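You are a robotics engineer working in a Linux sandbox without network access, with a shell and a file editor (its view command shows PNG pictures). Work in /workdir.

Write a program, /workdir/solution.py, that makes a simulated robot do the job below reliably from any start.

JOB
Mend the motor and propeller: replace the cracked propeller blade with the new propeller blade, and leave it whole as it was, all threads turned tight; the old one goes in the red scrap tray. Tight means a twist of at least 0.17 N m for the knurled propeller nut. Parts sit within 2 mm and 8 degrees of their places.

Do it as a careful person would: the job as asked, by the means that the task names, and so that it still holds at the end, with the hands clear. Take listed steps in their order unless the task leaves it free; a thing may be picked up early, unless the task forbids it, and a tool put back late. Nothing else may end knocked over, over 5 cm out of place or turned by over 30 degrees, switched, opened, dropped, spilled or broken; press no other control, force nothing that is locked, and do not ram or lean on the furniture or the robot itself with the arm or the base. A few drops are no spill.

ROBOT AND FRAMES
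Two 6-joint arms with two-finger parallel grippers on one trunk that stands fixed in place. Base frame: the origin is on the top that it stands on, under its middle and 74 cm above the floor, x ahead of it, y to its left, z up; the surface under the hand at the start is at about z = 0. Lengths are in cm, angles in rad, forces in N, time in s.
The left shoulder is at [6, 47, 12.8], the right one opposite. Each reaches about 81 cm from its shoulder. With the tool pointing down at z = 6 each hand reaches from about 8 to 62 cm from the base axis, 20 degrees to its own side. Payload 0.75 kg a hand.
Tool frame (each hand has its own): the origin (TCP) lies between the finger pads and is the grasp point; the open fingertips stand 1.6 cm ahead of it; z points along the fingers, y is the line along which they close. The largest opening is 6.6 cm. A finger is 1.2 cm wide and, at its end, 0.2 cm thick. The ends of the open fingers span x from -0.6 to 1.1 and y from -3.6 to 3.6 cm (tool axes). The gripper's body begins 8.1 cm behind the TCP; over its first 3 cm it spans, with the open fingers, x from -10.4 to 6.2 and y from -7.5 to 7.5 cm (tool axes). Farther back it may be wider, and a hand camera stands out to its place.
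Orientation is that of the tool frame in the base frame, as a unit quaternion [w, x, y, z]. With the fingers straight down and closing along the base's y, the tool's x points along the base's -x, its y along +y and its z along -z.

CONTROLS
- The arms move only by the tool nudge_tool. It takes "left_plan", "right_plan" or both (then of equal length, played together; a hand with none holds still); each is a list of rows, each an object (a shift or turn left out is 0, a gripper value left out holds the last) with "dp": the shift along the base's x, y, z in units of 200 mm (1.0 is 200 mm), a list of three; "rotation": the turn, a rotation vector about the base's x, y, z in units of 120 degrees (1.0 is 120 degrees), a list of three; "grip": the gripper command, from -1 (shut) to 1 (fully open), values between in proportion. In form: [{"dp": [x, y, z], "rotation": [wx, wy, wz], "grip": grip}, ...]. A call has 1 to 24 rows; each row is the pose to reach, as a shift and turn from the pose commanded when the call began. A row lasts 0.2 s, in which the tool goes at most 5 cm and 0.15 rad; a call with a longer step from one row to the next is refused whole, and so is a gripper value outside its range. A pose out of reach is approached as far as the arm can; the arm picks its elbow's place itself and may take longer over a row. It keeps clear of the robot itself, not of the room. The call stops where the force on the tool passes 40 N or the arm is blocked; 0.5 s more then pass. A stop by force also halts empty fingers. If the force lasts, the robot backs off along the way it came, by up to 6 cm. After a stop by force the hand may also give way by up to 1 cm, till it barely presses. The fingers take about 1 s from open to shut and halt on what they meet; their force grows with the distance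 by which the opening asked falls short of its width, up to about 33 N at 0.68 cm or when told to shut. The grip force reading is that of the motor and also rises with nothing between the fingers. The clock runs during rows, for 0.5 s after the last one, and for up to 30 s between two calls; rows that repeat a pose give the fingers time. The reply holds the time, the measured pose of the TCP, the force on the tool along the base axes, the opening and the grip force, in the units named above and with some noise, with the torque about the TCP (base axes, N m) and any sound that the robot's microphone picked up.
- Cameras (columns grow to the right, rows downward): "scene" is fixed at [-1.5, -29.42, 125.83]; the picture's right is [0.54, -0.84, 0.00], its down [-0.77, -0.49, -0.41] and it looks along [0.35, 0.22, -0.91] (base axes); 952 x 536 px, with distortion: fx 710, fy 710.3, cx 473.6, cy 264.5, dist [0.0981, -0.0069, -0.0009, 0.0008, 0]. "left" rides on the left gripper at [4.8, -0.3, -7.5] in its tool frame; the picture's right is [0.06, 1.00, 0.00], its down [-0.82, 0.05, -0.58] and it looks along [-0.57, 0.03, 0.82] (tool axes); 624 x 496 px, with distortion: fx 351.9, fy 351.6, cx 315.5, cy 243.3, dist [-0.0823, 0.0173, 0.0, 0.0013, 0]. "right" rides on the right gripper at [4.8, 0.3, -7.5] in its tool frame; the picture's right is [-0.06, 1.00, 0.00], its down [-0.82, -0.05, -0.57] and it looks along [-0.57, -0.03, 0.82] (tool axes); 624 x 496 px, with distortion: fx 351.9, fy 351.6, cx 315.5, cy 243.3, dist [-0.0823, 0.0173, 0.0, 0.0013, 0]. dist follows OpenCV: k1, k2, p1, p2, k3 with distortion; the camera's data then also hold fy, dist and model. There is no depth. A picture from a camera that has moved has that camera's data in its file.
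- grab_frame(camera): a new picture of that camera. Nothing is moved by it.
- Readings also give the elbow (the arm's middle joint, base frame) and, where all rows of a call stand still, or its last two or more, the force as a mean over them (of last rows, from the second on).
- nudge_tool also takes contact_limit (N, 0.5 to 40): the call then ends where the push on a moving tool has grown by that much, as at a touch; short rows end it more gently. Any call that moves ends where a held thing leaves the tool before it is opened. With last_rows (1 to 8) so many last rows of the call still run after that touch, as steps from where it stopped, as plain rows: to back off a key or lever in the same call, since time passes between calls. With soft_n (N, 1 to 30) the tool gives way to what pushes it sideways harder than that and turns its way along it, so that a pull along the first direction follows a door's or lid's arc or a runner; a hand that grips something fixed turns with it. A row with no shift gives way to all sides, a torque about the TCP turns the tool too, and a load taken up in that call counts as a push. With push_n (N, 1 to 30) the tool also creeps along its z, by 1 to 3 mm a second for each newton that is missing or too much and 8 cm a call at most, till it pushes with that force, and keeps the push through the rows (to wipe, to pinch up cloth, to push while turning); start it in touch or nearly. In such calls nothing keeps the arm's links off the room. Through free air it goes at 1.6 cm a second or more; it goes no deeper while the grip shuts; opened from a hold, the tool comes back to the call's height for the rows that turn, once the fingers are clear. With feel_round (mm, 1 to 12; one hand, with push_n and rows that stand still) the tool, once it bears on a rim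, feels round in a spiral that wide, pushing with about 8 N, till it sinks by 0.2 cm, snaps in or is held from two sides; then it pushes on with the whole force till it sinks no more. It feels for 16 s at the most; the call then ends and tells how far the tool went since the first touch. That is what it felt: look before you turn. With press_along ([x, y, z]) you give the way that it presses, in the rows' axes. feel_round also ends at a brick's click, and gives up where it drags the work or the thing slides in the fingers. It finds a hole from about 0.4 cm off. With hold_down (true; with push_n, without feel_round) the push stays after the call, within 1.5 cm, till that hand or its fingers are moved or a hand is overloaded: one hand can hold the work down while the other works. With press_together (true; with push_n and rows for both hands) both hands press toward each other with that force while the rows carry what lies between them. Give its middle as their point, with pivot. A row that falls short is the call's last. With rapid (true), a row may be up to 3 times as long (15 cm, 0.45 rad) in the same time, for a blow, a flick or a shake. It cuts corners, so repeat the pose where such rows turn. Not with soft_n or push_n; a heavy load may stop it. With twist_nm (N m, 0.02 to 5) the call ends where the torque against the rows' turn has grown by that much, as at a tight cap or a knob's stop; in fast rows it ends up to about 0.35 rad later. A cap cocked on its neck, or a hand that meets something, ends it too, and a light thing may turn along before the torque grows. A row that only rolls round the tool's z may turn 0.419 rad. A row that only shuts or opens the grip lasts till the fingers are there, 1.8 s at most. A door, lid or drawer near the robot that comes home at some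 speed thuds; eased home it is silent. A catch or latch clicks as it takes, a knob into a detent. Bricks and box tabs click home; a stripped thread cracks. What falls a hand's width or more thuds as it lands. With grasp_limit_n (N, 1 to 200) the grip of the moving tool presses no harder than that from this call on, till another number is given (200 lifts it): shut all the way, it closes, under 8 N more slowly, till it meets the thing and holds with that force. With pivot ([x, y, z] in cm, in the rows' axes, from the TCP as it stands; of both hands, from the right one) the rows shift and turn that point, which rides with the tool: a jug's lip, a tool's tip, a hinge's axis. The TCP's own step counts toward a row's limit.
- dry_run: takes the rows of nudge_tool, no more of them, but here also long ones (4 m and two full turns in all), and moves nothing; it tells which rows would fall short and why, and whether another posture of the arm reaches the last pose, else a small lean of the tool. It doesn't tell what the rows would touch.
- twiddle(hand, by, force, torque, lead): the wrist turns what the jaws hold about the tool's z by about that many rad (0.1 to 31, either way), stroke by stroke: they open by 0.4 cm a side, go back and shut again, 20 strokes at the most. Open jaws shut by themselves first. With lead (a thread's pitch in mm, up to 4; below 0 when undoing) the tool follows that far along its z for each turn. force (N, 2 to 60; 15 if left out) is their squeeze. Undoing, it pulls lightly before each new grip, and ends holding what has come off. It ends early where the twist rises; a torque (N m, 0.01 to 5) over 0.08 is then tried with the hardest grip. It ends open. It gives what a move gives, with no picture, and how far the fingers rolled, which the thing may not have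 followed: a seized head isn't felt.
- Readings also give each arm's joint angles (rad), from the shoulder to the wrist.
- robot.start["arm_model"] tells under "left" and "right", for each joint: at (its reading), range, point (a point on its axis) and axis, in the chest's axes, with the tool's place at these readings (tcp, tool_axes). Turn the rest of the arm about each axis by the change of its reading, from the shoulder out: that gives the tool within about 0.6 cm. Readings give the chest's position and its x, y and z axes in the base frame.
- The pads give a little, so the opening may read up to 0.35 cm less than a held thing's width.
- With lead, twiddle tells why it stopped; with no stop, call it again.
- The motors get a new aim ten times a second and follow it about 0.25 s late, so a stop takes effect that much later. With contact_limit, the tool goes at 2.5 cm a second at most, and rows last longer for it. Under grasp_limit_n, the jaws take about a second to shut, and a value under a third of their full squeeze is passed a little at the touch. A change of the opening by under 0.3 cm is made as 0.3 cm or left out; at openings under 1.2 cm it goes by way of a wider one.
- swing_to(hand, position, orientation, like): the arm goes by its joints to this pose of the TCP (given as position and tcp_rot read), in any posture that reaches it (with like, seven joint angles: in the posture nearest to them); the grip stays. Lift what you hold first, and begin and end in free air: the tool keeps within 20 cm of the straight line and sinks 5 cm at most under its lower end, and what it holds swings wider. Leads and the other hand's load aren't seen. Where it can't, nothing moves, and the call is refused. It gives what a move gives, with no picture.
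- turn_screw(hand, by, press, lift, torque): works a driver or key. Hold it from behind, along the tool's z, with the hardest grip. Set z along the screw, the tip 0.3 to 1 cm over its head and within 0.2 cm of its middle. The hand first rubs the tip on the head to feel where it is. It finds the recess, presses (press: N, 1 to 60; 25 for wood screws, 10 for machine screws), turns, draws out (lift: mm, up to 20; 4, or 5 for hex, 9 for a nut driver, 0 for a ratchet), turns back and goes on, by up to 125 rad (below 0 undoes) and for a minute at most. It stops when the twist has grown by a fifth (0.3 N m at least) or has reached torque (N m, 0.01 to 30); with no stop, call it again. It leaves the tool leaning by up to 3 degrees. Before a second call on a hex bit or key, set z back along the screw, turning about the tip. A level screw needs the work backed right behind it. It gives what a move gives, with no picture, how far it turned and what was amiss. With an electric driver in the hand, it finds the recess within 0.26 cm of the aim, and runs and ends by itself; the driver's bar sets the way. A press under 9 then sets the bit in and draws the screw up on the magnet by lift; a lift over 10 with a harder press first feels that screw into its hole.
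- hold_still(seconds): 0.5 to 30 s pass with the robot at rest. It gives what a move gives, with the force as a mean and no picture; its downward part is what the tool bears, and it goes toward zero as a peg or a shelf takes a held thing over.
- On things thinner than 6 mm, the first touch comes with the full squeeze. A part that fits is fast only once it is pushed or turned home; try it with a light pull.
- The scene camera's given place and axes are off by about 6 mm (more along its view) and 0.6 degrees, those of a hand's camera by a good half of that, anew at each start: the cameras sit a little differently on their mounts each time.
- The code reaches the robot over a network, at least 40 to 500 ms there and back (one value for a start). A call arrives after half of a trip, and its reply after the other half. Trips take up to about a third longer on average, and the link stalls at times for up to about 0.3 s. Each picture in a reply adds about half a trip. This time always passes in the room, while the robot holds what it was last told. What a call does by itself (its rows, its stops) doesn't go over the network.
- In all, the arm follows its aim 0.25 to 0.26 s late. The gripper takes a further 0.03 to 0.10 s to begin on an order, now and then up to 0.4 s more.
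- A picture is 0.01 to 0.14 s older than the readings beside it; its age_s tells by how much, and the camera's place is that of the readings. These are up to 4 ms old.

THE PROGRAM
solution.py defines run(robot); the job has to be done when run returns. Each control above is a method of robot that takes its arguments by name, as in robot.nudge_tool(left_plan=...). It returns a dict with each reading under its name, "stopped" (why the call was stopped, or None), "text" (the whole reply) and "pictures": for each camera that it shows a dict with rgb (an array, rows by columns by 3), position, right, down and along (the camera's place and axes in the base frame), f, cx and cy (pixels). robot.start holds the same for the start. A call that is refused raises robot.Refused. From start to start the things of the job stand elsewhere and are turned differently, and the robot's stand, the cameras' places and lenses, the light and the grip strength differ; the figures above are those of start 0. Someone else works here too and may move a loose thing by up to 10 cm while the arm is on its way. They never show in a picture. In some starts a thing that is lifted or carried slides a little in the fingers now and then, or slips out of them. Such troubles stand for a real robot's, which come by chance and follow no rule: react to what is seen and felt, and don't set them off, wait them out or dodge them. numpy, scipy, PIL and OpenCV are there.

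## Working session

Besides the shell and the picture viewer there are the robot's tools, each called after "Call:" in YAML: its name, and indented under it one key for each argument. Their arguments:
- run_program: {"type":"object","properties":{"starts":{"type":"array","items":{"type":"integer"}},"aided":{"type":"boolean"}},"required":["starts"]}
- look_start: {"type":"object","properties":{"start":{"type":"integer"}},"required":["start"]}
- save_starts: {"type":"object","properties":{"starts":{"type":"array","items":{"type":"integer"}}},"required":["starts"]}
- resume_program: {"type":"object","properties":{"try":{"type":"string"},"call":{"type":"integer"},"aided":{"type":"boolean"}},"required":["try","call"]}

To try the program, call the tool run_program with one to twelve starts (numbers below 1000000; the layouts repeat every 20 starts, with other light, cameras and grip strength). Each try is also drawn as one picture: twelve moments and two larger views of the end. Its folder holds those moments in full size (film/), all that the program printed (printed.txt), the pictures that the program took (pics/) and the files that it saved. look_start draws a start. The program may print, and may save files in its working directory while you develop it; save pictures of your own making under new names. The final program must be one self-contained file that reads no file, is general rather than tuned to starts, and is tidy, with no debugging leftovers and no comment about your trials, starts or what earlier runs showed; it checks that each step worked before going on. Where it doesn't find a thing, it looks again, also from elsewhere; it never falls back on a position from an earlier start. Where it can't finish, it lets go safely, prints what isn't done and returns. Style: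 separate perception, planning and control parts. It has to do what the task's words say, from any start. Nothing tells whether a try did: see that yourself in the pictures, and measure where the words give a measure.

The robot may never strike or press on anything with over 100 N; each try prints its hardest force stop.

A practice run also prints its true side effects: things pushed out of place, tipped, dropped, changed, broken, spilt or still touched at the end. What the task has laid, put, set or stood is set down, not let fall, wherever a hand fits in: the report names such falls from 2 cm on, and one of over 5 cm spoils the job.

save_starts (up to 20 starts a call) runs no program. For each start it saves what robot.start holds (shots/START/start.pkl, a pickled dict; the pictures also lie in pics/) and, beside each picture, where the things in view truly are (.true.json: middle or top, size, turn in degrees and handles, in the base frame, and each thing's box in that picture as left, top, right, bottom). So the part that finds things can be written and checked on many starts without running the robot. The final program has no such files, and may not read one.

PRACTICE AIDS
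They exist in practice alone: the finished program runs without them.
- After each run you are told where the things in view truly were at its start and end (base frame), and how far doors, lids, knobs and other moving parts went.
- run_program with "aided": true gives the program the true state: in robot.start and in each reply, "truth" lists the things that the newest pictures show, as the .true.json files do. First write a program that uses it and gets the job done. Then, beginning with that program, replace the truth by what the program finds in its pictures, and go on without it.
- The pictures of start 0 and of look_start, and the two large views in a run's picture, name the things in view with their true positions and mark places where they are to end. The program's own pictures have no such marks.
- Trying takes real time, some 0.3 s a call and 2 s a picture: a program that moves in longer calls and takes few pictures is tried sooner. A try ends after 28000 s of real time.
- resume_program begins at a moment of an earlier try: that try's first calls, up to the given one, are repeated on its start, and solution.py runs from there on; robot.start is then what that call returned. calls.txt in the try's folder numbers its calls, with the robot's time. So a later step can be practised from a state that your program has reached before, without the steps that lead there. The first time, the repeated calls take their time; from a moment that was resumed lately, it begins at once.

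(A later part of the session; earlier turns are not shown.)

```bash
cd /workdir && cat src/b3_things.py src/b4_plan.py
```

```text
# ---------------------------------------------------------------------------
# Perception: the things
# ---------------------------------------------------------------------------
def ring(inner, outer):
    return np.vstack([circle(radius, 0, 36)[:-1] for radius in np.linspace(inner, outer, 4)])


class Disc:
    """A turned part; its origin is the middle of its foot.

    seat is the foot's height on the motor, profile its (radius, height) pairs, bite the fingertips' height on it.
    """
    origin = 0.0
    middle = 0.0
    least = 0.45
    yaws = [0.0]
    leeway = (0.3, 0.3, 0.03, 0.2, 0.2, 0.01)

    def __init__(self, name, colour, seat, profile, bore, bite, width):
        self.name, self.colour, self.seat, self.profile = name, colour, seat, profile
        self.bore, self.bite, self.width = bore, bite, width
        self.radius, self.height = profile[0][0], profile[-1][1]
        self.opening = min(self.width + 2.0, OPEN)
        self.face = min(self.height, 2.0)
        self.marks = [(ring(bore + 0.12, self.radius - 0.15), colour), (ring(self.radius + 0.4, self.radius + 1.0), is_bare)]
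        if bore:
            self.marks.append((ring(0, bore - 0.2), lambda tone: 1 - 0.7 * colour(tone)))
        self.body = np.vstack([circle(self.radius, self.height, 12), [[0, 0, self.height]]])

    def outline(self, eye):
        spacing = 0.08 * self.radius
        edges = [silhouette(self.profile, eye, spacing)]
        if self.bore:
            edges.append(along(circle(self.bore, self.height), 0.1))
        return [(*edge, any_edge) for edge in edges]

    def is_at(self, picture, pose):
        return picture.share(pose.carry(ring(self.bore + 0.15, self.radius - 0.15) + self.face * UP), self.colour) > 0.5

    def grasp(self, pose, yaw, dip):
        return pinching(pose.p + self.bite * UP, tool_facing(yaw, dip))


class Knob(Disc):
    """A part that is held on the tool's axis, so that a roll of the wrist turns it in place."""

    def grasp(self, pose, yaw, dip=90 * DEG):
        return Pose(pose.p + (self.bite + PINCH[2]) * UP, tool_facing(yaw, dip))


class Blade:
    """A propeller blade; its origin is the upper end of the hole in its root, x points to the tip."""
    SHAPE = ((1.2, 0.55), (2.3, 0.73), (4.5, 1.09), (6.9, 1.0), (8.4, 0.9), (9.15, 0.78), (10.15, 0.3))
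    origin = 0.87
    middle = 3.5
    height = 1.0
    width = 1.03
    face = 0.5
    least = 0.25
    yaws = np.arange(0, 360, 4) * DEG
    leeway = (0.3, 0.3, 0.03, 0.2, 0.5, 3)
    opening = 2.8

    def __init__(self, name):
        self.name = name
        side = np.array([[x, -y, -0.36] for x, y in self.SHAPE])
        self.shape = np.vstack([side, side[::-1] * [1, -1, 1]])
        self.body = along(np.vstack([[-0.6, -0.55, 0], self.shape * [1, 1, 0], [-0.6, 0.55, 0]]), 1.0)[0]
        strip = lambda start, end, *sides: np.array([[x, y, 0] for x in np.linspace(start, end, 24) for y in sides])
        self.marks = [(strip(-0.3, 8.7, -0.3, 0.3), is_grey), (strip(9.3, 9.9, -0.2, 0.2), is_yellow),
                      (np.vstack([strip(0, 10, -1.8, 1.8), strip(-1.5, -1.0, 0), strip(10.7, 11.2, 0)]), is_bare)]

    @staticmethod
    def root_outline(eye):
        return [(*along(oblong(1.75, 1.1, 0, 0.275), 0.1, 0.15), any_edge),
                (*along(oblong(0.42, 0.42, 0), 0.05, 0.1), any_edge)]

    def outline(self, eye):
        tip = self.shape[self.shape[:, 0] >= self.SHAPE[-3][0]]
        points, directions = along(self.shape, 0.25)
        foil = (points[:, 0] > 2) & (points[:, 0] < tip[0, 0] - 0.2)
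        return self.root_outline(eye) + [(points[foil], directions[foil], darker_edge),
                                         (*along(np.vstack([tip, tip[:1]]), 0.15, 0.1), edge_of(is_yellow))]

    def is_at(self, picture, pose):
        return picture.share(pose.carry(self.marks[1][0] - 0.6 * UP), is_yellow) > 0.25

    @staticmethod
    def grasp(pose, out, below, dip):
        return pinching(pose.p + out * heading(pose.yaw) - below * UP, tool_facing(pose.yaw, dip))


class Tray:
    """The scrap tray; its origin is the middle of its foot, x runs along it."""
    name = 'scrap tray'
    LENGTH, WIDTH, FLOOR = 14.5, 8.5, 0.4
    origin = 0.0
    middle = 0.0
    face = 2.2
    least = 0.55
    yaws = np.arange(0, 180, 4) * DEG
    leeway = (0.5, 0.5, 0.03, 0.2, 0.2, 4)

    def __init__(self):
        rim = lambda extra: along(oblong(self.LENGTH + 2 * extra, self.WIDTH + 2 * extra, self.face), 0.5)[0]
        self.body = rim(0)
        self.marks = [(np.vstack([rim(-0.5), rim(-1.2)]), is_red), (rim(0.9), lambda tone: 1 - is_red(tone))]

    def outline(self, eye):
        points, directions = along(oblong(self.LENGTH, self.WIDTH, self.face), 0.3, 1.0)
        far = ((eye - points) * np.cross(directions, UP)).sum(1) < 0.5
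        return [(points[far], directions[far], edge_of(is_red))]

    def is_at(self, picture, pose):
        return all(picture.share(pose.carry(points), colour) > 0.7 for points, colour in self.marks)


SPINNER = Knob('spinner', is_orange, 10.85, ((2.47, 0), (2.47, 0.8), (2.4, 1.6), (2.22, 2.4), (1.95, 3.1), (1.63, 3.7),
                                             (1.26, 4.2), (0.88, 4.6), (0.55, 4.85), (0.05, 5.0)), 0, 0.5, 4.9)
NUT = Knob('nut', is_steel, 12.0, ((1.23, 0), (1.23, 1.1)), 0.455, 0.15, 2.35)
WASHER = Disc('washer', is_brass, 11.4, ((0.88, 0), (0.88, 0.6)), 0.45, 0.1, 1.6)
BACK_PLATE = Disc('back plate', is_white, 10.5, ((2.5, 0), (2.5, 0.4), (2.1, 0.9)), 0.42, 0.0, 4.88)
HUB_PLATE = Disc('hub plate', is_blue, 9.8, ((2.2, 0), (2.2, 0.7)), 0.44, 0.2, 4.28)
OLD_BLADE, NEW_BLADE, TRAY = Blade('cracked blade'), Blade('new blade'), Tray()


def floor_under(thing, pose):
    return floor_at(pose.carry([thing.middle, 0, 0]))


def spot(picture, thing, middle, half, foot):
    """The pose within ±half of `middle` where the picture's colours match the thing best, and how well (0 to 1)."""
    size = max(np.linalg.norm(points[:, :2], axis=1).max() for points, _ in thing.marks)
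    cell = np.clip(size / 14, 0.1, 0.25)
    reach = int(size / cell) + 1
    points, tone, shown = picture.plan_view(at_height(middle, foot + thing.face), half + reach * cell, cell)
    shown = shown.astype(np.float32)
    layers = [(colour(tone) * shown).astype(np.float32) for _, colour in thing.marks]
    best = 0, None
    for yaw in thing.yaws:
        score = 1
        for (marks, _), layer in zip(thing.marks, layers):
            columns, rows = np.round((marks @ yawed(yaw).T)[:, :2] / cell).astype(int).T + reach
            kernel = np.zeros((2 * reach + 1,) * 2, np.float32)
            np.add.at(kernel, (rows, columns), 1 / len(marks))
            mean = lambda values: cv2.filter2D(values, -1, kernel)[reach:-reach, reach:-reach]
            seen = mean(shown)
            score = score * mean(layer) / np.maximum(seen, 0.6) * (0.9 + 0.1 * seen)
        if score.max() > best[0]:
            place = points[reach:-reach, reach:-reach].reshape(-1, 3)[score.argmax()]
            best = score.max(), level(at_height(place, foot + thing.origin), yaw)
    return best


def locate(picture, outline, pose, span, yaw_span=0.0):
    """The level shift and turn of `pose`, within ±span and ±yaw_span, at which the picture shows the outline best."""
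    edges = outline(pose.inverse().carry(picture.camera.p))
    pixel = np.linalg.norm(picture.camera.p - pose.p) / picture.focal[0]
    size = max(np.abs(points[:, :2]).max() for points, _, _ in edges)
    grid = lambda span, step: np.linspace(-span, span, 2 * int(np.ceil(span / step)) + 1)
    shifts = np.stack(np.meshgrid(grid(span, 1.5 * pixel), grid(span, 1.5 * pixel), [0.0]), -1).reshape(-1, 3)
    best = -1, pose
    for yaw in grid(yaw_span, 2 * pixel / size):
        R, score = yawed(yaw) @ pose.R, 0
        for points, directions, test in edges:
            points = pose.p + points @ R.T
            normals = unit(picture.project(points + 1e-3 * directions @ R.T) - picture.project(points))[:, ::-1] * [-1, 1]
            pixels = picture.project(points + shifts[:, None])
            inner, outer = (picture.tone(picture.colours(pixels + k * normals)) for k in (-1.5, 1.5))
            liking = test(inner, outer) * (1 + ramp(np.linalg.norm(inner - outer, axis=0), 0, 1))
            score = score + (liking * picture.shows(pixels)).sum(1) / np.sqrt(len(points))
        if score.max() > best[0]:
            best = score.max(), Pose(pose.p + shifts[score.argmax()], R)
    return best[1]


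def fit_pose(picture, outline, pose, leeway, reaches=(4, 3, 2)):
    """A thing's pose from its outline, starting from `pose`; leeway is in cm and degrees, in the thing's axes."""
    leeway = np.array(leeway) * np.repeat([1, DEG], 3)
    moved = lambda x: pose @ Pose(leeway[:3] * x[:3], turn(leeway[3:] * x[3:]))
    x, _, agreeing = fit_outline(picture, outline, lambda x: moved(x).inverse() @ picture.camera, 6, reaches)
    return moved(x), agreeing


def find_lying(picture, thing, guess, half):
    """The pose of a thing that lies on the board or the table within ±half of `guess`, or None."""
    floor = floor_under(thing, guess)
    score, pose = spot(picture, thing, guess.p, half, floor)
    if pose is not None and floor_under(thing, pose) != floor:
        score, pose = spot(picture, thing, pose.p, 3, floor_under(thing, pose))
    if score < thing.least:
        return None
    pose = locate(picture, thing.outline, pose, 0.4, 3 * DEG * (len(thing.yaws) > 1))
    pose = fit_pose(picture, thing.outline, pose, thing.leeway)[0]
    return level(pose.p, pose.yaw)


def hub_outline(eye):
    """Rim, slot walls and pins; the origin lies on the axis at the hub's top, x runs along a slot."""
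    rim = circle(2.15, -0.03, 180)
    edges = [along(rim[10:51], 0.15), along(rim[130:171], 0.15)]
    edges += [along([[0.37, 0.64, 0], [2.1, 0.64, 0]], 0.1, 0.15), along([[2.1, -0.64, 0], [0.37, -0.64, 0]], 0.1, 0.15)]
    pins = [along(circle(0.135, 0) + PIN * heading(k * 120 * DEG), 0.04) for k in range(3)]
    return [(*edge, any_edge) for edge in edges] + [(*edge, lighter_edge) for edge in pins]


def shaft_outline(eye):
    """The shaft's flat end; the origin is its middle."""
    return [(*along(circle(0.305, 0), 0.05), any_edge)]


# ---------------------------------------------------------------------------
# Planning
# ---------------------------------------------------------------------------
def hand_body(width):
    """Points, in the tool frame, on the outside of a hand with this opening."""
    fingers = [[x, side * (width / 2 + out), z] for side in (1, -1)
               for z, thickness, ends in ((1.6, 0.3, (-0.2, 0.9)), (0.0, 0.9, (-0.7, 1.2)), (-2.5, 2.0, (-1.6, 1.6)),
                                          (-6.0, 4.2, (-2.0, 2.0)))
               for x in ends for out in (0, thickness)]
    palm = [[x, y, -8.1] for x in np.linspace(-11, 6.2, 8) for y in np.linspace(-7.5, 7.5, 7) if abs(y) < 4 or abs(x) < 4.5]
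    return np.array(fingers + palm)


def best_of(options, merit, fit):
    """The option of the highest merit among those that are fit."""
    for option in sorted(options, key=merit, reverse=True):
        if fit(option):
            return option
    raise NoRoom('there is no room for the hand')


class Layout:
    """What stands where, and the places and ways that follow from it."""

    def __init__(self):
        self.slot = np.pi           # bearing of the blade that is to be replaced
        self.motor_top = SPINNER.seat + SPINNER.height
        self.places = {}            # poses of the things that lie on the board

    def note(self, thing, pose):
        self.places[thing] = level(pose.p, pose.yaw if len(thing.yaws) > 1 else 0.0)

    def obstacles(self, hand, ignore=None):
        """Points on the upper outlines of all that may be in this hand's way."""
        blades = [level(PIN * heading(angle) + 9.9 * UP, angle).carry(NEW_BLADE.body)
                  for angle in self.slot + np.array([0, 120, 240]) * DEG]
        rig = [along(oblong(10, 12, 3.2), 1.0)[0], circle(2.5, self.motor_top - 1.5, 12), [self.motor_top * UP]]
        robot = [hand.rig.inverse().carry(circle(5, 9, 16)), hand.other.pose.carry(hand_body(hand.other.width))]
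        things = [pose.carry(thing.body) for thing, pose in self.places.items() if thing is not ignore]
        return np.vstack(rig + blades + robot + things)

    def room(self, points, obstacles, above=0.8):
        """The least level distance from the points to an obstacle that they do not clear by `above`."""
        gaps = np.linalg.norm(points[:, None, :2] - obstacles[:, :2], axis=2)
        return np.where(points[:, None, 2] < obstacles[:, 2] + above, gaps, 99).min()

    def route(self, hand, goal):
        """The lowest pair of poses, over the hand and over the goal, between which the hand can swing."""
        obstacles, body = self.obstacles(hand), np.vstack([hand_body(hand.width), hand.load])
        for height in np.arange(5, self.motor_top + 5):
            ends = [hand.within_reach(pose.shifted(max(height - pose.carry(PINCH)[2], 0) * UP)) for pose in (hand.pose, goal)]
            first, last = map(hand.posture_for, ends)
            way = (hand.pose_at(first + share * (last - first)) for share in np.linspace(0.05, 0.95, 19))
            if all(self.room(pose.carry(body), obstacles, 1.3) > 2.5 for pose in way):
                break
        return ends

    def grasp_for(self, hand, thing, options):
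        """The first of these sets of arguments for thing.grasp that leaves the hand room."""
        obstacles, body, pose = self.obstacles(hand, thing), hand_body(thing.opening), self.places[thing]
        room = lambda option: self.room(thing.grasp(pose, *option).carry(body), obstacles)
        return best_of(options, lambda option: min(room(option), 1.2) - 0.02 * options.index(option),
                       lambda option: room(option) > 0.4 and hand.reaches(thing.grasp(pose, *option)))

    def parking(self, hand, yaw):
        """The tool's pose that sets the carried thing on a free spot on the hand's side of the motor, far ones first."""
        obstacles, body, side = self.obstacles(hand), hand_body(hand.thing.opening), np.sign(hand.shoulder[1])
        edge = hand.thing.width / 2 + 1.5
        tools = [level([x, side * y, BOARD_TOP + hand.thing.origin], yaw) @ hand.held.inverse()
                 for x in np.arange(BOARD[0] + edge, 10) for y in np.arange(BOARD[2] - edge, 9, -1)]

        def merit(tool):
            fingers = self.room(tool.carry(body), obstacles)
            beside = self.room(tool.carry(hand.load) - 3 * UP, obstacles)
            return min(fingers, beside - 0.5, 2.0) - 0.01 * np.linalg.norm(tool.p[:2] - [BOARD[0], side * BOARD[2]])
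        return best_of(tools, merit, hand.reaches)

    def scrapping(self, hand):
        """The tool's pose at which the carried blade lies in the tray."""
        obstacles, body = self.obstacles(hand), np.vstack([hand_body(OLD_BLADE.opening), hand.load])
        tools = [self.places[TRAY] @ level(np.zeros(3), end)
                 @ level([shift - 4.8, side, TRAY.FLOOR + OLD_BLADE.origin], slant) @ hand.held.inverse()
                 for end in (0, np.pi) for shift in (-0.6, 0, 0.6) for side in (-1, 0, 1) for slant in (-0.1, 0, 0.1)]

        def merit(tool):
            leaning = hand.within_reach(tool)
            lean = np.linalg.norm(turn_of(leaning.R @ tool.R.T))
            return min(self.room(leaning.carry(body), obstacles), 1.3) - 3 * lean - 0.01 * np.linalg.norm(tool.p - hand.shoulder)
        return hand.within_reach(best_of(tools, merit, lambda tool: hand.reaches(hand.within_reach(tool))))

    def hand_over(self, hand, grasp):
        """The tool's pose that lays the carried blade before the board, where the other hand can take it by this grasp."""
        obstacles, body = self.obstacles(hand), hand_body(NEW_BLADE.opening)
        poses = [level([BOARD[0] - x, y, NEW_BLADE.origin], -np.pi / 2) for x in (3.5, 4.5, 5.5) for y in np.arange(5, 15)]
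        tools = lambda pose: (pose @ hand.held.inverse(), NEW_BLADE.grasp(pose, *grasp))

        def merit(pose):
            points = np.vstack([tool.carry(body) for tool in tools(pose)] + [pose.carry(NEW_BLADE.body)])
            return min(self.room(points, obstacles, 2.0), 3.0) - 0.02 * pose.p[1] + 0.02 * pose.p[0]
        pose = best_of(poses, merit, lambda pose: all(map(Arm.reaches, (hand, hand.other), tools(pose))))
        return tools(pose)[0]

    def stations(self, hand, guess):
        """Poses from which the hand's camera sees the board and the table by it, those that show `guess` first."""
        views = [(np.array([x, y, 0]), yaw) for yaw in (0, np.pi / 2, -np.pi / 2, np.pi)
                 for x in np.arange(-22, 21, 6) for y in np.arange(-30, 31, 7.5)]
        obstacles, body, used = self.obstacles(hand), np.vstack([hand_body(hand.width), hand.load]), []
        for place, yaw in sorted(views, key=lambda view: np.linalg.norm(view[0][:2] - guess[:2])):
            pose = pinching(place - 4 * heading(yaw) + (self.motor_top + 3) * UP, tool_facing(yaw))
            if (all(np.linalg.norm(place - other) > 8 for other in used) and hand.reaches(pose)
                    and self.room(pose.carry(body), obstacles, 1.5) > 3):
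                used.append(place)
                yield place, pose
```

Call:
run_program:
  starts: [0,1,4,5,6]
  aided: true

```text
start 0: the program ran to its end; ended at 412 s after 316 calls; force stops 0; side effects: motor bell is still touched; prop blade is still touched; prop blade is still touched; picture: runs/046_start0/film.png
truly, at the start (base frame, cm): black cross mount middle [33.0, -1.5, 4.8], turned -90.0 degrees; red motor bell middle [33.0, -1.5, 8.8], turned -90.0 degrees; silver drive collar middle [33.0, -1.5, 8.2], turned -90.0 degrees; grey propeller hub middle [33.0, -1.5, 9.2], turned 180.0 degrees; propeller blade middle [41.5, 16.4, 1.5], turned -90.0 degrees; propeller blade middle [36.1, -6.8, 9.3], turned -60.0 degrees; propeller blade middle [36.1, 3.8, 9.3], turned 60.0 degrees; blue hub plate middle [33.0, -1.5, 10.1], turned -90.0 degrees; white spinner back plate middle [33.0, -1.5, 10.9], turned -90.0 degrees; orange spinner middle [33.0, -1.5, 13.3], turned -90.0 degrees; cracked propeller blade middle [26.9, -1.5, 9.3], turned -180.0 degrees; red scrap tray top [45.5, -20.5, 1.6], turned 90.0 degrees; motor stand middle [33.0, -1.5, 3.0], turned -90.0 degrees; red scrap tray middle [45.5, -20.5, 2.3], turned -90.0 degrees; motor building board middle [37.0, -1.5, 0.6], turned -90.0 degrees; blue club t-shirt middle [30.0, -48.2, 5.3], its own corners (two of the hem, then the upper outer ends) [[42.1, -46.1, 5.5], [41.7, -52.6, 5.0], [33.0, -55.3, 5.1], [33.5, -41.0, 5.3]], the middle of its top edge [42.6, -48.2, 4.9], 27% lying open
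truly, at the end (base frame, cm): black cross mount middle [33.0, -1.4, 4.8], turned -90.0 degrees; red motor bell middle [32.9, -1.3, 8.8], turned 29.0 degrees; silver drive collar middle [32.9, -1.3, 8.2], turned 29.0 degrees; grey propeller hub middle [32.9, -1.3, 9.2], turned -65.0 degrees; propeller blade middle [15.4, 5.6, 0.3], turned -91.0 degrees; propeller blade middle [36.3, 3.8, 9.2], turned 57.0 degrees; propeller blade middle [26.8, -0.8, 9.3], turned 175.0 degrees; blue hub plate middle [23.5, -13.8, 1.6], turned 30.0 degrees; white spinner back plate middle [32.9, -21.7, 1.7], turned 30.0 degrees; brass washer middle [31.2, -27.3, 1.5], turned 30.0 degrees; knurled propeller nut middle [25.5, -20.2, 1.8], turned 99.0 degrees; orange spinner middle [23.7, -25.7, 3.7], turned 28.0 degrees; cracked propeller blade middle [48.1, -21.6, 1.9], turned 87.0 degrees; red scrap tray top [45.5, -20.5, 1.6], turned 90.0 degrees; motor stand middle [33.0, -1.4, 3.0], turned -90.0 degrees; motor building board middle [37.0, -1.5, 0.6], turned -90.0 degrees
  STOP 263 stopped in row 1 (right hand): the held thing left the tool; the commanded pose 
Trying again: a part has slipped out of the fingers.
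FAILED 11 316 Unfinished('the fingers cannot get hold of the cracked blade') drive:1821|attempt:1266|scrap_blade:1525|pick:1199

start 1: the program ran to its end; ended at 182 s after 102 calls; force stops 0; side effects: spinner is still touched; picture: runs/046_start1/film.png
truly, at the start (base frame, cm): black cross mount middle [33.0, -6.5, 4.8], turned -90.0 degrees; red motor bell middle [33.0, -6.5, 8.8], turned -90.0 degrees; silver drive collar middle [33.0, -6.5, 8.2], turned -90.0 degrees; grey propeller hub middle [33.0, -6.5, 9.2], turned -180.0 degrees; propeller blade middle [41.5, 11.4, 1.5], turned -90.0 degrees; propeller blade middle [36.1, -11.8, 9.3], turned -60.0 degrees; propeller blade middle [36.1, -1.2, 9.3], turned 60.0 degrees; white spinner back plate middle [33.0, -6.5, 10.9], turned -90.0 degrees; orange spinner middle [33.0, -6.5, 13.3], turned -90.0 degrees; cracked propeller blade middle [26.9, -6.5, 9.3], turned 180.0 degrees; red scrap tray top [35.6, -18.9, 1.6], turned -173.0 degrees; red scrap tray middle [35.6, -18.9, 2.3], turned 7.0 degrees; motor stand middle [33.0, -6.5, 3.0], turned -90.0 degrees; motor building board middle [37.0, -6.5, 0.6], turned -90.0 degrees; blue club t-shirt middle [30.1, -53.2, 5.3], its own corners (two of the hem, then the upper outer ends) [[42.1, -51.1, 5.5], [41.7, -57.6, 5.0], [33.0, -60.2, 5.1], [33.5, -46.0, 5.3]], the middle of its top edge [42.6, -53.2, 4.9], 27% lying open; motor leaflet middle [67.8, -8.3, 13.3], turned -90.0 degrees
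truly, at the end (base frame, cm): black cross mount middle [33.0, -6.5, 4.8], turned -90.0 degrees; red motor bell middle [33.0, -6.4, 8.8], turned 23.0 degrees; silver drive collar middle [33.0, -6.4, 8.2], turned 23.0 degrees; grey propeller hub middle [33.0, -6.4, 9.2], turned -67.0 degrees; propeller blade middle [15.3, 4.2, 0.3], turned -50.0 degrees; propeller blade middle [36.5, -1.4, 9.3], turned 55.0 degrees; propeller blade middle [26.9, -5.5, 9.3], turned 172.0 degrees; blue hub plate middle [33.0, -6.4, 10.1], turned 23.0 degrees; white spinner back plate middle [33.0, -6.4, 10.9], turned 23.0 degrees; brass washer middle [33.0, -6.4, 11.7], turned 23.0 degrees; knurled propeller nut middle [33.0, -6.4, 12.5], turned 23.0 degrees; orange spinner middle [38.4, -9.3, 20.7], turned 27.0 degrees; cracked propeller blade middle [35.3, -12.1, 9.3], turned -69.0 degrees; red scrap tray top [35.6, -18.9, 1.6], turned -173.0 degrees; motor stand middle [33.0, -6.5, 3.0], turned -90.0 degrees; motor building board middle [37.0, -6.5, 0.6], turned -90.0 degrees
  HEARD 51 thud
FAILED 5 102 Unfinished('the spinner is not to be seen on the motor') drive:1821|attempt:1266|<lambda>:1244|take_off:1450|expect_on_motor:1444

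start 4: the program ran to its end; ended at 264 s after 135 calls; force stops 0; side effects: none; picture: runs/046_start4/film.png
truly, at the start (base frame, cm): black cross mount middle [33.0, -1.5, 4.8], turned -90.0 degrees; red motor bell middle [33.0, -1.5, 8.8], turned -90.0 degrees; silver drive collar middle [33.0, -1.5, 8.2], turned -90.0 degrees; grey propeller hub middle [33.0, -1.5, 9.2], turned 180.0 degrees; propeller blade middle [41.5, 16.4, 1.5], turned -90.0 degrees; propeller blade middle [36.1, -6.8, 9.3], turned -60.0 degrees; propeller blade middle [36.1, 3.8, 9.3], turned 60.0 degrees; blue hub plate middle [33.0, -1.5, 10.1], turned -90.0 degrees; white spinner back plate middle [33.0, -1.5, 10.9], turned -90.0 degrees; orange spinner middle [33.0, -1.5, 13.3], turned -90.0 degrees; cracked propeller blade middle [26.9, -1.5, 9.3], turned 180.0 degrees; red scrap tray top [35.5, -15.7, 1.6], turned 18.0 degrees; motor stand middle [33.0, -1.5, 3.0], turned -90.0 degrees; red scrap tray middle [35.5, -15.7, 2.3], turned -162.0 degrees; motor building board middle [37.0, -1.5, 0.6], turned -90.0 degrees; motor leaflet middle [66.0, -5.2, 13.3], turned -90.0 degrees
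truly, at the end (base frame, cm): black cross mount middle [33.0, -1.5, 4.8], turned -90.0 degrees; copper wound stator middle [34.3, -6.4, 4.7], turned -83.0 degrees; red motor bell middle [41.1, -7.1, 6.1], turned 49.0 degrees; silver drive collar middle [40.5, -6.9, 5.9], turned 49.0 degrees; grey propeller hub middle [41.5, -7.2, 6.2], turned -99.0 degrees; propeller blade middle [17.3, 8.1, 0.3], turned -63.0 degrees; propeller blade middle [44.0, -2.2, 3.6], turned 65.0 degrees; propeller blade middle [40.1, -6.9, 12.1], turned 169.0 degrees; blue hub plate middle [42.3, -7.5, 6.4], turned 49.0 degrees; white spinner back plate middle [43.1, -7.7, 6.6], turned 49.0 degrees; orange spinner middle [45.3, -8.4, 7.2], turned 49.0 degrees; cracked propeller blade middle [40.7, -12.8, 3.8], turned -100.0 degrees; red scrap tray top [35.5, -15.7, 1.6], turned 18.0 degrees; motor stand middle [33.0, -1.5, 3.0], turned -90.0 degrees; motor building board middle [37.0, -1.5, 0.6], turned -90.0 degrees; red scrap tray middle [35.5, -15.7, 2.3], turned -162.0 degrees
  HEARD 41 thud
FAILED 4 135 Unfinished('the left hand gets no hold on the bell') drive:1821|attempt:1266|hold_bell:1386

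start 5: the program ran to its end; ended at 579 s after 331 calls; force stops 3, the hardest at 56 N; side effects: none; picture: runs/046_start5/film.png
truly, at the start (base frame, cm): black cross mount middle [33.0, -1.5, 4.8], turned -90.0 degrees; red motor bell middle [33.0, -1.5, 8.8], turned -90.0 degrees; silver drive collar middle [33.0, -1.5, 8.2], turned -90.0 degrees; grey propeller hub middle [33.0, -1.5, 9.2], turned -180.0 degrees; propeller blade middle [41.5, 16.4, 1.5], turned -90.0 degrees; propeller blade middle [36.1, -6.8, 9.3], turned -60.0 degrees; propeller blade middle [36.1, 3.8, 9.3], turned 60.0 degrees; blue hub plate middle [33.0, -1.5, 10.1], turned -90.0 degrees; white spinner back plate middle [33.0, -1.5, 10.9], turned -90.0 degrees; orange spinner middle [33.0, -1.5, 13.3], turned -90.0 degrees; cracked propeller blade middle [26.9, -1.5, 9.3], turned 180.0 degrees; red scrap tray top [45.8, -6.3, 1.6], turned -91.0 degrees; motor stand middle [33.0, -1.5, 3.0], turned -90.0 degrees; motor building board middle [37.0, -1.5, 0.6], turned -90.0 degrees; red scrap tray middle [45.8, -6.3, 2.3], turned 89.0 degrees; motor leaflet middle [66.2, -0.1, 13.3], turned -90.0 degrees
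truly, at the end (base frame, cm): black cross mount middle [33.1, -1.2, 4.8], turned -90.0 degrees; red motor bell middle [33.1, -1.1, 8.8], turned 30.0 degrees; silver drive collar middle [33.1, -1.1, 8.2], turned 30.0 degrees; grey propeller hub middle [33.1, -1.1, 9.2], turned -54.0 degrees; propeller blade middle [15.2, 4.3, 0.3], turned -91.0 degrees; propeller blade middle [35.6, 4.5, 9.1], turned 67.0 degrees; propeller blade middle [27.1, -1.9, 9.1], turned -171.0 degrees; blue hub plate middle [23.7, -13.8, 1.6], turned 30.0 degrees; white spinner back plate middle [31.5, -20.2, 1.7], turned 30.0 degrees; brass washer middle [30.5, -27.0, 1.5], turned 15.0 degrees; knurled propeller nut middle [25.2, -19.7, 1.8], turned 101.0 degrees; orange spinner middle [23.2, -25.4, 3.7], turned 29.0 degrees; cracked propeller blade middle [45.9, -5.5, 1.9], turned 80.0 degrees; red scrap tray top [46.2, -6.1, 1.6], turned -91.0 degrees; motor stand middle [33.1, -1.2, 3.0], turned -90.0 degrees; motor building board middle [37.2, -1.3, 0.6], turned -90.0 degrees
  STOP 58 stopped in row 3 (left hand): the force on the tool passed its limit at 40 N (th
  STOP 288 stopped in row 6 (right hand): the arm was blocked (arm near the robot's body); 
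  STOP 298 stopped in row 3 (right hand): the force on the tool passed its limit at 56 N (t
  STOP 307 stopped in row 5 (right hand): the force on the tool passed its limit at 40 N (t
FAILED 13 331 NoRoom('there is no room for the hand') drive:1821|attempt:1266|fit_blade:1573|fetch_blade:1567|bring_blade:1308|pick:1175|grasp_for:741|best_of:698

start 6: the program ran to its end; ended at 537 s after 390 calls; force stops 2, the hardest at 51 N; side effects: motor stand is still touched; picture: runs/046_start6/film.png
truly, at the start (base frame, cm): black cross mount middle [33.0, -1.5, 4.8], turned -90.0 degrees; red motor bell middle [33.0, -1.5, 8.8], turned -90.0 degrees; silver drive collar middle [33.0, -1.5, 8.2], turned -90.0 degrees; grey propeller hub middle [33.0, -1.5, 9.2], turned 180.0 degrees; propeller blade middle [41.5, 16.4, 1.5], turned -90.0 degrees; propeller blade middle [36.1, -6.8, 9.3], turned -60.0 degrees; propeller blade middle [36.1, 3.8, 9.3], turned 60.0 degrees; blue hub plate middle [33.0, -1.5, 10.1], turned -90.0 degrees; white spinner back plate middle [33.0, -1.5, 10.9], turned -90.0 degrees; orange spinner middle [33.0, -1.5, 13.3], turned -90.0 degrees; cracked propeller blade middle [26.9, -1.5, 9.3], turned -180.0 degrees; red scrap tray top [45.5, -20.5, 1.6], turned 90.0 degrees; motor stand middle [33.0, -1.5, 3.0], turned -90.0 degrees; red scrap tray middle [45.5, -20.5, 2.3], turned -90.0 degrees; motor building board middle [37.0, -1.5, 0.6], turned -90.0 degrees; blue club t-shirt middle [30.0, -48.2, 5.3], its own corners (two of the hem, then the upper outer ends) [[42.1, -46.1, 5.5], [41.7, -52.6, 5.0], [33.0, -55.3, 5.1], [33.5, -41.0, 5.3]], the middle of its top edge [42.6, -48.2, 4.9], 27% lying open
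truly, at the end (base frame, cm): black cross mount middle [34.1, -1.5, 4.8], turned -97.0 degrees; red motor bell middle [34.0, -1.6, 8.8], turned 21.0 degrees; silver drive collar middle [34.0, -1.6, 8.2], turned 20.0 degrees; grey propeller hub middle [34.0, -1.6, 9.2], turned -49.0 degrees; propeller blade middle [15.0, 3.6, 0.3], turned -89.0 degrees; propeller blade middle [36.2, 4.1, 9.0], turned 68.0 degrees; propeller blade middle [28.1, -3.0, 9.0], turned -167.0 degrees; blue hub plate middle [23.4, -14.0, 1.6], turned 30.0 degrees; white spinner back plate middle [33.0, -21.6, 1.7], turned 30.0 degrees; brass washer middle [31.1, -27.2, 1.5], turned 30.0 degrees; knurled propeller nut middle [25.5, -20.0, 1.8], turned 97.0 degrees; orange spinner middle [23.8, -25.6, 3.7], turned 28.0 degrees; cracked propeller blade middle [45.0, -21.0, 1.9], turned 94.0 degrees; red scrap tray top [45.7, -20.4, 1.6], turned 90.0 degrees; motor stand middle [34.0, -1.5, 3.0], turned -97.0 degrees; motor building board middle [37.0, -1.5, 0.6], turned -90.0 degrees
  STOP 341 stopped in row 4 (right hand): the force on the tool passed its limit at 51 N (t
  STOP 389 stopped in row 2 (right hand): the force on the tool passed its limit at 41 N (t
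FAILED 13 390 Unfinished('the new blade is nowhere to be seen') drive:1821|attempt:1266|fit_blade:1573|fetch_blade:1565|pick:1180|find:1170
```

```bash
cd /workdir && for s in 0 1 4; do echo "== $s"; cat runs/046_start$s/log.txt | cut -c1-220; done
```

```text
== 0
[0] find the motor #0 t0 p0
   3 jump [-0.43 -1.12 -0.25] [1.   0.27 0.95]
   6 jump [-1.35  0.06 -0.19] [1.   0.22 0.95]
[1] find the scrap tray #6 t2 p4
   7 see scrap tray 22 (array([ 12.22, -18.96,   1.19]), 90)
[2] bring the new blade within reach of the right hand #7 t2 p5
   10 see new blade 20 (array([ 8.56, 22.65,  2.08]), -91)
   13 see new blade 3 (array([ 8.55, 22.93,  2.08]), -90)
   15 see new blade 1 (array([ 8.51, 22.98,  2.09]), -90)
   19 ease False err [-0.11  0.17  0.81] push 5.08 pinch [ 8.38 22.83  1.18]
   19 floor [ 0.   -0.02 -0.07]
   23 grip l 1.03
   33 ease False err [-0.    0.12  1.63] push 4.71 thing [-17.5   12.13   1.01]
   T  | or bell [0.  0.  8.8] y-90 t0 | rey hub [0.  0.  9.2] y180 t0 | blade [-17.6   7.1   0.3] y-91 t5 | blade [ 3.1 -5.3  9.3] y-60 t1 | blade [3.1 5.3 9.3] y60 t1 | d blade [-6.1  0.   9.3] y-180 t1
[3] turn the cracked blade away from the left hand #37 t39 p9
   39 jump [-0.44  0.1  -0.24] [0.95 0.4  0.9 ]
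   39 blades -180.0
   48 grip r 4.9
   53 blades [ 58. 178. 298.]
[4] hold the bell #53 t61 p12
   67 grip l 4.12
   68 bear 17 [ 2.5 -5.6 16.1]
[5] take off the spinner #68 t81 p16
   70 on motor spinner [ 0.03 -0.1  10.98]
   72 grip r 4.9
  HEARD 73 pop
   80 ease False err [-0.24 -0.21  1.73] push 5.11 thing [ -9.31 -24.29   1.43]
[6] take off the nut #82 t100 p18
   86 on motor nut [ 0.06  0.05 12.01]
   91 grip r 2.38
   97 grip r 2.37
   105 grip r 2.35
   111 grip r 2.34
   119 grip r 2.33
   127 grip r 2.34
   133 grip r 2.34
   142 grip r 2.35
   159 ease False err [-0.11 -0.17  1.86] push 4.33 thing [ -7.45 -18.52   1.56]
[7] take off the washer #161 t214 p20
   164 on motor washer [-0.01  0.08 11.51]
   167 grip r 1.66
   178 ease False err [-0.12 -0.15  1.45] push 6.94 thing [ -1.85 -25.87   1.15]
[8] take off the back plate #180 t238 p22
   183 on motor back plate [ 0.02  0.12 10.58]
   190 grip r 4.86
   200 ease False err [-0.1  -0.2   1.66] push 4.61 thing [ -0.18 -20.26   1.36]
[9] take off the hub plate #202 t264 p24
   205 on motor hub plate [0.   0.06 9.84]
   208 grip r 4.28
   219 ease False err [-0.13 -0.04  1.45] push 7.38 thing [ -9.51 -12.42   1.14]
   T  | or bell [0.  0.1 8.8] y29 t0 | rey hub [0.  0.1 9.2] y-61 t0 | blade [-17.6   7.1   0.3] y-91 t5 | blade [3.1 5.4 9.1] y59 t4 | blade [-6.2  0.   9.1] y-179 t5 | d blade [ 2.9 -5.2  9.1] y-61 t5
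[10] hold the hub down #221 t286 p26
   222 bear 0 [ 0.   1.3 -1. ]
   235 bear 8 [ 2.2 -2.6  6.2]
   236 grip l 0.68
   237 bear 12 [ 3.  -5.4 13.2]
[11] scrap the cracked blade #237 t302 p28
   240 hub [-0.03  0.13  9.8 ] -60.47
   244 hub [-0.05  0.13  9.8 ] -61.0
   247 grip r 1.29
   252 UNSETTLED [-0.13 -0.02 -0.13] [ 0.6  2.  -1.7]
   256 UNSETTLED [ 0.08 -0.19 -0.07] [-0.4 -1.7 -1.4]
  STOP 263 stopped in row 1 (right hand): the held thing left the tool; the commanded pose 
Trying again: a part has slipped out of the fingers.
   264 bear 12 [ 0.  -0.7 14.4]
   268 see cracked blade 20 (array([ 27.05, -18.86,   0.87]), 23)
   271 see cracked blade 3 None
   274 see cracked blade 20 (array([ 26.8 , -18.72,   0.87]), 4)
   277 see cracked blade 3 None
   280 see cracked blade 20 (array([ 26.47, -18.66,   0.87]), 3)
   283 see cracked blade 3 None
   286 see cracked blade 20 (array([ 27.07, -19.77,   0.87]), 9)
   289 see cracked blade 3 None
   292 see cracked blade 20 (array([ 26.83, -17.68,   0.87]), 14)
   295 see cracked blade 3 None
   298 see cracked blade 20 (array([ 27.13, -18.74,   0.87]), 4)
   301 see cracked blade 3 None
   304 see cracked blade 20 (array([ 27.18, -18.98,   0.87]), 6)
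   307 see cracked blade 3 None
   310 see cracked blade 20 (array([ 27.21, -19.  ,   0.87]), 6)
   313 see cracked blade 3 None
   316 see cracked blade 20 (array([ 27.18, -18.79,   0.87]), 4)
FAILED 11 316 Unfinished('the fingers cannot get hold of the cracked blade') drive:1821|attempt:1266|scrap_blade:1525|pick:1199
== 1
[0] find the motor #0 t0 p0
[1] find the scrap tray #6 t4 p4
   7 see scrap tray 22 (array([  2.27, -12.48,   1.23]), 6)
[2] bring the new blade within reach of the right hand #7 t4 p5
   10 see new blade 20 (array([ 8.54, 22.62,  2.08]), -91)
   13 see new blade 3 (array([ 8.82, 22.4 ,  2.06]), -90)
   15 see new blade 1 (array([ 8.84, 22.46,  2.07]), -90)
   19 ease False err [-0.05  0.01  1.04] push 6.99 pinch [ 8.79 22.15  1.39]
   19 floor [-0.01  0.06  0.16]
   24 grip l 1.04
   39 UNSETTLED [ 0.52 -0.4  24.19] [-2.8 12.5 -7.3]
   50 ease False err [-0.05  0.34 20.7 ] push -6.39 thing [-17.64  12.6   20.34]
  HEARD 51 thud
   T  | or bell [0.  0.  8.8] y-90 t0 | rey hub [0.  0.  9.2] y-180 t0 | blade [-17.7  10.7   0.3] y-50 t5 | blade [ 3.1 -5.3  9.3] y-60 t1 | blade [3.1 5.3 9.3] y60 t1 | d blade [-6.1  0.   9.3] y180 t1
[3] turn the cracked blade away from the left hand #53 t82 p9
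   55 blades -180.0
   61 grip r 4.92
   66 blades [ 56. 176. 296.]
[4] hold the bell #66 t105 p12
   83 UNSETTLED [ 1.46 -1.99  4.46] [ 4.2 -7.6 -1.2]
   94 UNSETTLED [ 1.38 -2.78  4.89] [ 6.1 -8.4 -1.6]
   95 grip l 4.3
  HEARD 96 pop
   96 bear 17 [-7.9 11.7 -4.8]
[5] take off the spinner #96 t171 p16
   102 on motor spinner None
FAILED 5 102 Unfinished('the spinner is not to be seen on the motor') drive:1821|attempt:1266|<lambda>:1244|take_off:1450|expect_on_motor:1444
== 4
[0] find the motor #0 t0 p0
   3 jump [0.55 0.71 0.38] [0.99 0.39 0.9 ]
   6 jump [-0.48 -0.29 -0.19] [0.99 0.33 0.91]
[1] find the scrap tray #6 t3 p4
   7 see scrap tray 22 (array([  2.13, -14.1 ,   1.2 ]), 17)
[2] bring the new blade within reach of the right hand #7 t3 p5
   10 see new blade 20 (array([ 8.62, 22.66,  2.07]), -91)
   13 see new blade 3 (array([ 9.06, 22.54,  2.06]), -90)
   16 see new blade 1 (array([ 9.06, 22.84,  2.09]), -90)
   22 ease False err [-0.02  0.13  0.92] push 4.43 pinch [ 9.05 22.64  1.29]
   22 floor [0.   0.02 0.04]
   25 grip l 1.03
   40 UNSETTLED [0.6  1.29 4.32] [ 2.  -4.1  1.4]
   40 ease False err [0.6  1.29 6.62] push -2.94 thing [-16.92  14.37   6.05]
  HEARD 41 thud
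   T  | or bell [0.  0.  8.8] y-90 t0 | rey hub [0.  0.  9.2] y180 t0 | blade [-15.7   9.6   0.3] y-63 t5 | blade [ 3.1 -5.3  9.3] y-60 t1 | blade [3.1 5.3 9.3] y60 t1 | d blade [-6.1  0.   9.3] y180 t1
[3] turn the cracked blade away from the left hand #43 t55 p9
   45 blades -180.0
   49 grip r 4.9
   54 blades [ 56. 176. 296.]
[4] hold the bell #54 t74 p12
   71 UNSETTLED [ 2.92 -2.41  5.05] [ 4.8 -7.1 -2.4]
   72 jump [-0.17 -0.45  0.19] [0.38 0.24 0.   0.   0.05]
   82 UNSETTLED [ 4.33 -3.52  8.01] [ 3.3 -9.  -1.3]
   83 grip l 0.0
   96 UNSETTLED [ 4.65 -3.86  8.5 ] [ 4.5 -7.8 -0.7]
   107 UNSETTLED [ 4.75 -3.92  8.17] [ 3.5 -8.3 -1.3]
   108 grip l 0.0
   121 UNSETTLED [ 4.86 -4.02  8.42] [ 3.  -7.4 -1.8]
   132 UNSETTLED [ 4.61 -3.97  8.06] [ 2.9 -8.3 -1.4]
   133 grip l 0.0
FAILED 4 135 Unfinished('the left hand gets no hold on the bell') drive:1821|attempt:1266|hold_bell:1386
```

View /workdir/runs/046_start4/film.png

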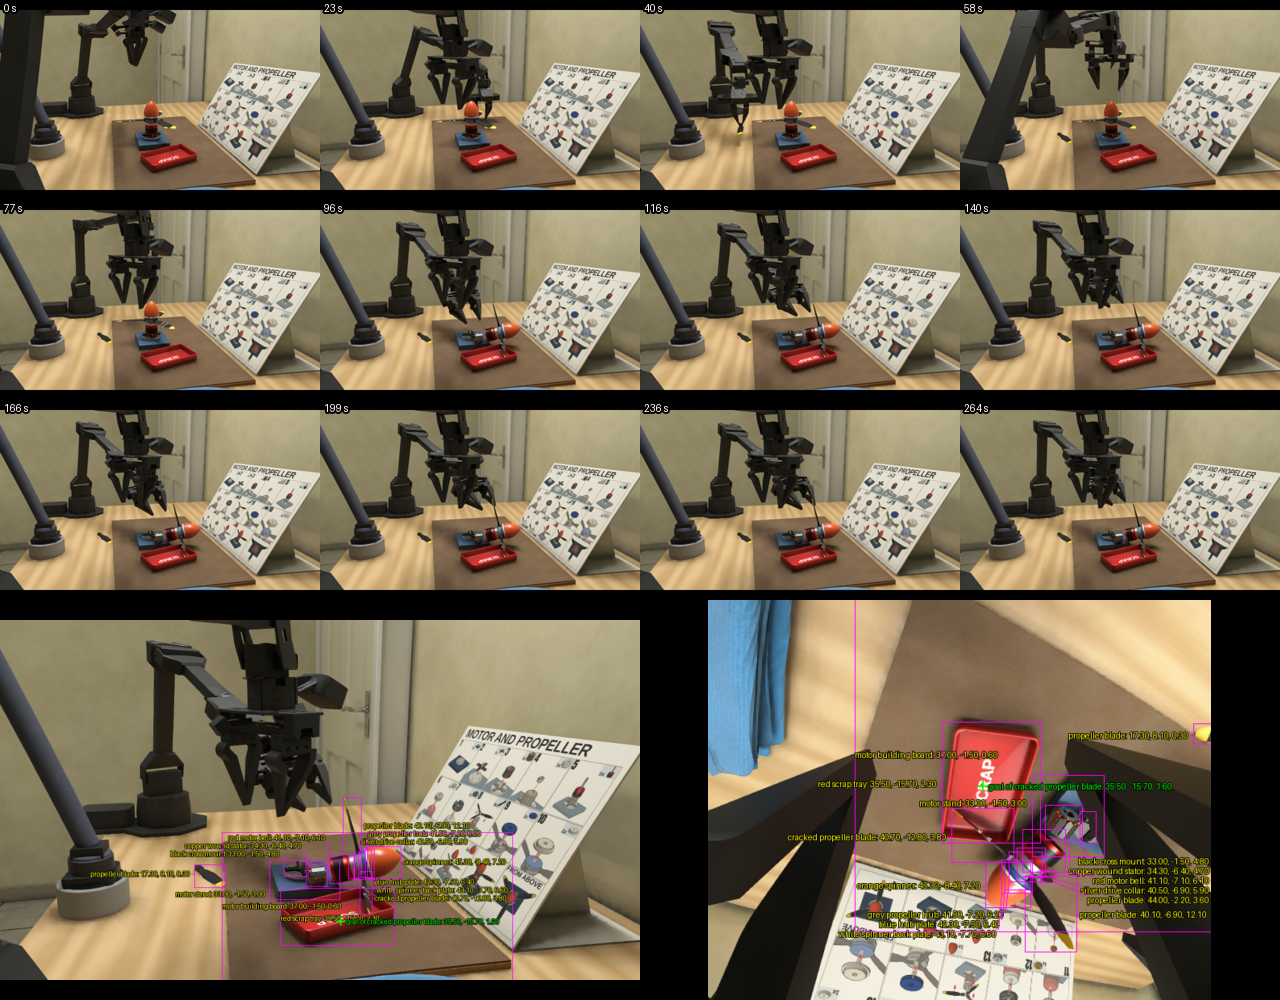

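```bash
cd /workdir && cat cl.py; python3 cl.py 046_start4 26-41 left; python3 cl.py 046_start4 55-72 left; python3 cl.py 046_start1 24-40 left
```

```text
import pickle,sys,glob,numpy as np
d=glob.glob(f'runs/{sys.argv[1]}*')[0]; a,b=map(int,sys.argv[2].split('-')); side=sys.argv[3] if len(sys.argv)>3 else 'right'
with open(d+'/calls.pkl','rb') as f:
    while True:
        try: n,k,o,r=pickle.load(f)
        except EOFError: break
        if a<=n<=b: print(n,k[:5],o or '',f"t{r['t']:.0f}",r[side+'_position'],'q6',r[side+'_joint angles'][-1],'F',r[side+'_ft_force'],'M',r[side+'_moment'],'w',r[side+'_gripper_width'],r[side+'_grasp_force'],(r.get('stopped') or '')[:50])
26 nudge  t32 [41.45, 20.26, 5.39] q6 -0.871 F [-1.0, 0.4, -5.0] M [-0.07, -0.14, -0.02] w 1.03 33.0 
27 nudge  t33 [41.46, 20.2, 12.18] q6 -0.878 F [0.5, -0.1, -4.5] M [-0.15, -0.12, -0.04] w 1.03 33.3 
28 nudge  t36 [16.11, 9.52, 12.84] q6 -0.225 F [1.6, -8.7, 0.6] M [0.2, 0.02, -0.08] w 1.03 33.0 
29 nudge  t37 [15.97, 9.56, 6.52] q6 -0.223 F [0.3, -0.8, 3.7] M [0.2, 0.04, -0.01] w 1.03 33.4 
31 nudge  t38 [15.84, 9.56, 5.72] q6 -0.22 F [0.4, -1.7, 3.2] M [0.24, 0.01, -0.01] w 1.03 32.6 
32 nudge  t40 [15.74, 9.82, 5.8] q6 -0.22 F [0.0, -0.2, 2.0] M [0.22, 0.0, -0.01] w 1.03 32.5 
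33 nudge  t41 [15.64, 10.0, 6.12] q6 -0.218 F [0.8, -3.3, 2.0] M [0.19, 0.06, 0.0] w 1.03 33.3 
34 nudge  t42 [15.57, 10.3, 6.36] q6 -0.213 F [1.4, -4.4, 1.5] M [0.18, 0.05, -0.02] w 1.03 33.1 
35 nudge  t43 [15.57, 10.68, 6.71] q6 -0.222 F [0.8, -3.6, 0.6] M [0.19, 0.0, -0.04] w 1.03 33.1 
36 nudge  t45 [15.49, 10.89, 6.36] q6 -0.206 F [2.1, -5.0, 0.7] M [0.2, 0.04, -0.02] w 1.03 33.4 
37 nudge  t46 [15.54, 10.87, 6.41] q6 -0.211 F [2.7, -4.4, 1.3] M [0.19, 0.0, -0.03] w 1.03 33.2 
38 nudge  t48 [15.56, 10.85, 6.5] q6 -0.216 F [1.1, -4.2, 1.5] M [0.24, -0.01, -0.07] w 1.03 33.3 
39 nudge  t49 [15.47, 10.88, 6.43] q6 -0.211 F [1.3, -3.5, 1.5] M [0.18, 0.09, 0.04] w 1.03 33.5 
40 nudge  t51 [15.48, 10.83, 6.68] q6 -0.209 F [2.0, -4.1, 1.4] M [0.24, 0.0, -0.04] w 1.03 32.7 
41 nudge  t52 [15.41, 10.87, 6.66] q6 -0.208 F [0.6, -2.5, 0.9] M [0.02, -0.04, 0.02] w 2.83 0.2 
55 nudge  t77 [34.11, 23.09, 25.96] q6 -0.82 F [1.6, -2.8, 0.2] M [0.01, 0.01, 0.02] w 6.6 0.0 
56 nudge  t79 [29.11, 6.11, 24.54] q6 -0.045 F [-0.2, 0.5, 2.5] M [0.23, 0.03, -0.06] w 6.6 0.1 
58 nudge  t82 [29.56, 4.5, 21.47] q6 -0.079 F [4.7, -6.9, 1.5] M [0.18, 0.07, 0.02] w 5.8 0.1 
60 nudge  t86 [31.38, 1.6, 15.32] q6 -0.862 F [2.9, -3.5, 0.5] M [0.08, 0.09, -0.14] w 5.8 0.1 
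62 nudge  t89 [32.32, -0.46, 11.54] q6 -0.272 F [0.4, -0.8, 5.6] M [0.19, 0.12, -0.02] w 5.82 0.7 
63 nudge  t91 [32.09, -0.66, 10.96] q6 -0.257 F [1.9, -6.6, 5.4] M [0.1, 0.39, -0.06] w 5.85 0.9 
64 nudge  t94 [32.29, -0.64, 10.65] q6 -0.278 F [1.3, -8.2, 3.9] M [0.11, 0.29, -0.08] w 5.85 1.0 
65 nudge  t96 [32.75, -0.11, 9.43] q6 -0.187 F [3.8, -6.5, -1.8] M [0.21, 0.09, -0.02] w 5.8 0.2 
66 nudge  t98 [33.07, -0.81, 11.55] q6 -0.459 F [4.4, -6.9, -1.7] M [0.15, 0.11, -0.09] w 5.8 0.0 
67 nudge  t101 [32.88, -0.19, 9.37] q6 -0.106 F [4.1, -7.3, -1.0] M [0.19, 0.09, -0.01] w 5.8 0.1 
68 nudge  t103 [33.07, -0.8, 11.54] q6 -0.305 F [4.6, -6.1, -1.0] M [0.16, 0.09, -0.04] w 5.8 0.1 
69 nudge  t105 [33.04, -0.85, 11.6] q6 -0.44 F [5.5, -5.5, -2.0] M [0.18, 0.12, -0.11] w 5.8 0.0 
70 nudge  t106 [32.84, -0.99, 11.68] q6 -0.525 F [2.3, -5.5, -3.5] M [-0.12, -0.18, 0.08] w 5.8 0.2 
71 nudge  t109 [33.09, -0.79, 11.77] q6 -0.332 F [4.8, -7.1, -2.4] M [0.2, 0.12, -0.06] w 5.8 0.1 
24 nudge  t36 [41.59, 15.54, 3.05] q6 -0.812 F [-2.3, 3.1, -0.9] M [-0.13, -0.08, 0.0] w 1.04 32.8 
25 nudge  t38 [41.56, 15.52, 5.19] q6 -0.819 F [0.0, 1.1, -4.8] M [-0.1, -0.17, 0.0] w 1.04 32.8 
26 nudge  t39 [41.54, 15.49, 12.2] q6 -0.82 F [0.1, 0.1, -3.7] M [-0.1, -0.17, -0.03] w 1.04 32.6 
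27 nudge  t42 [15.89, 4.57, 12.79] q6 -0.227 F [2.9, -9.9, 0.6] M [0.23, -0.02, -0.03] w 1.04 32.9 
28 nudge  t43 [15.87, 4.5, 7.37] q6 -0.225 F [0.6, -1.6, 2.7] M [0.18, 0.09, 0.02] w 1.04 32.2 
30 nudge  t45 [15.77, 4.66, 7.2] q6 -0.223 F [0.4, -1.8, 2.9] M [0.19, 0.04, -0.02] w 1.04 33.1 
31 nudge  t47 [15.72, 4.72, 7.81] q6 -0.222 F [0.6, -2.7, 2.1] M [0.21, 0.07, -0.01] w 1.04 33.1 
32 nudge  t49 [15.61, 4.84, 8.72] q6 -0.218 F [1.3, -4.5, 2.3] M [0.18, 0.08, 0.01] w 1.04 33.1 
33 nudge  t50 [15.62, 4.95, 9.69] q6 -0.218 F [1.7, -5.8, 0.7] M [0.18, 0.05, 0.02] w 1.04 32.8 
34 nudge  t52 [15.52, 5.06, 10.6] q6 -0.218 F [1.4, -6.0, 2.0] M [0.19, 0.02, -0.03] w 1.04 33.0 
35 nudge  t54 [15.48, 5.04, 12.95] q6 -0.216 F [1.4, -4.1, 1.9] M [0.2, 0.06, -0.02] w 1.04 33.3 
36 nudge  t57 [15.53, 4.76, 15.8] q6 -0.215 F [2.7, -9.8, 2.6] M [0.22, 0.04, 0.0] w 1.04 33.2 
37 nudge  t58 [15.61, 4.24, 26.45] q6 -0.216 F [-2.8, 12.8, -7.4] M [-0.21, -0.09, 0.05] w 1.04 33.4 
38 nudge  t60 [15.62, 4.23, 26.47] q6 -0.216 F [-2.7, 11.8, -6.8] M [-0.19, -0.12, 0.04] w 1.04 33.3 
39 nudge  t61 [15.61, 4.28, 26.5] q6 -0.216 F [-2.8, 12.5, -7.3] M [-0.18, -0.08, -0.01] w 1.04 33.4 
40 nudge  t62 [15.6, 4.29, 26.45] q6 -0.216 F [1.8, -5.0, 4.4] M [0.11, -0.04, 0.01] w 1.04 33.1 
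```

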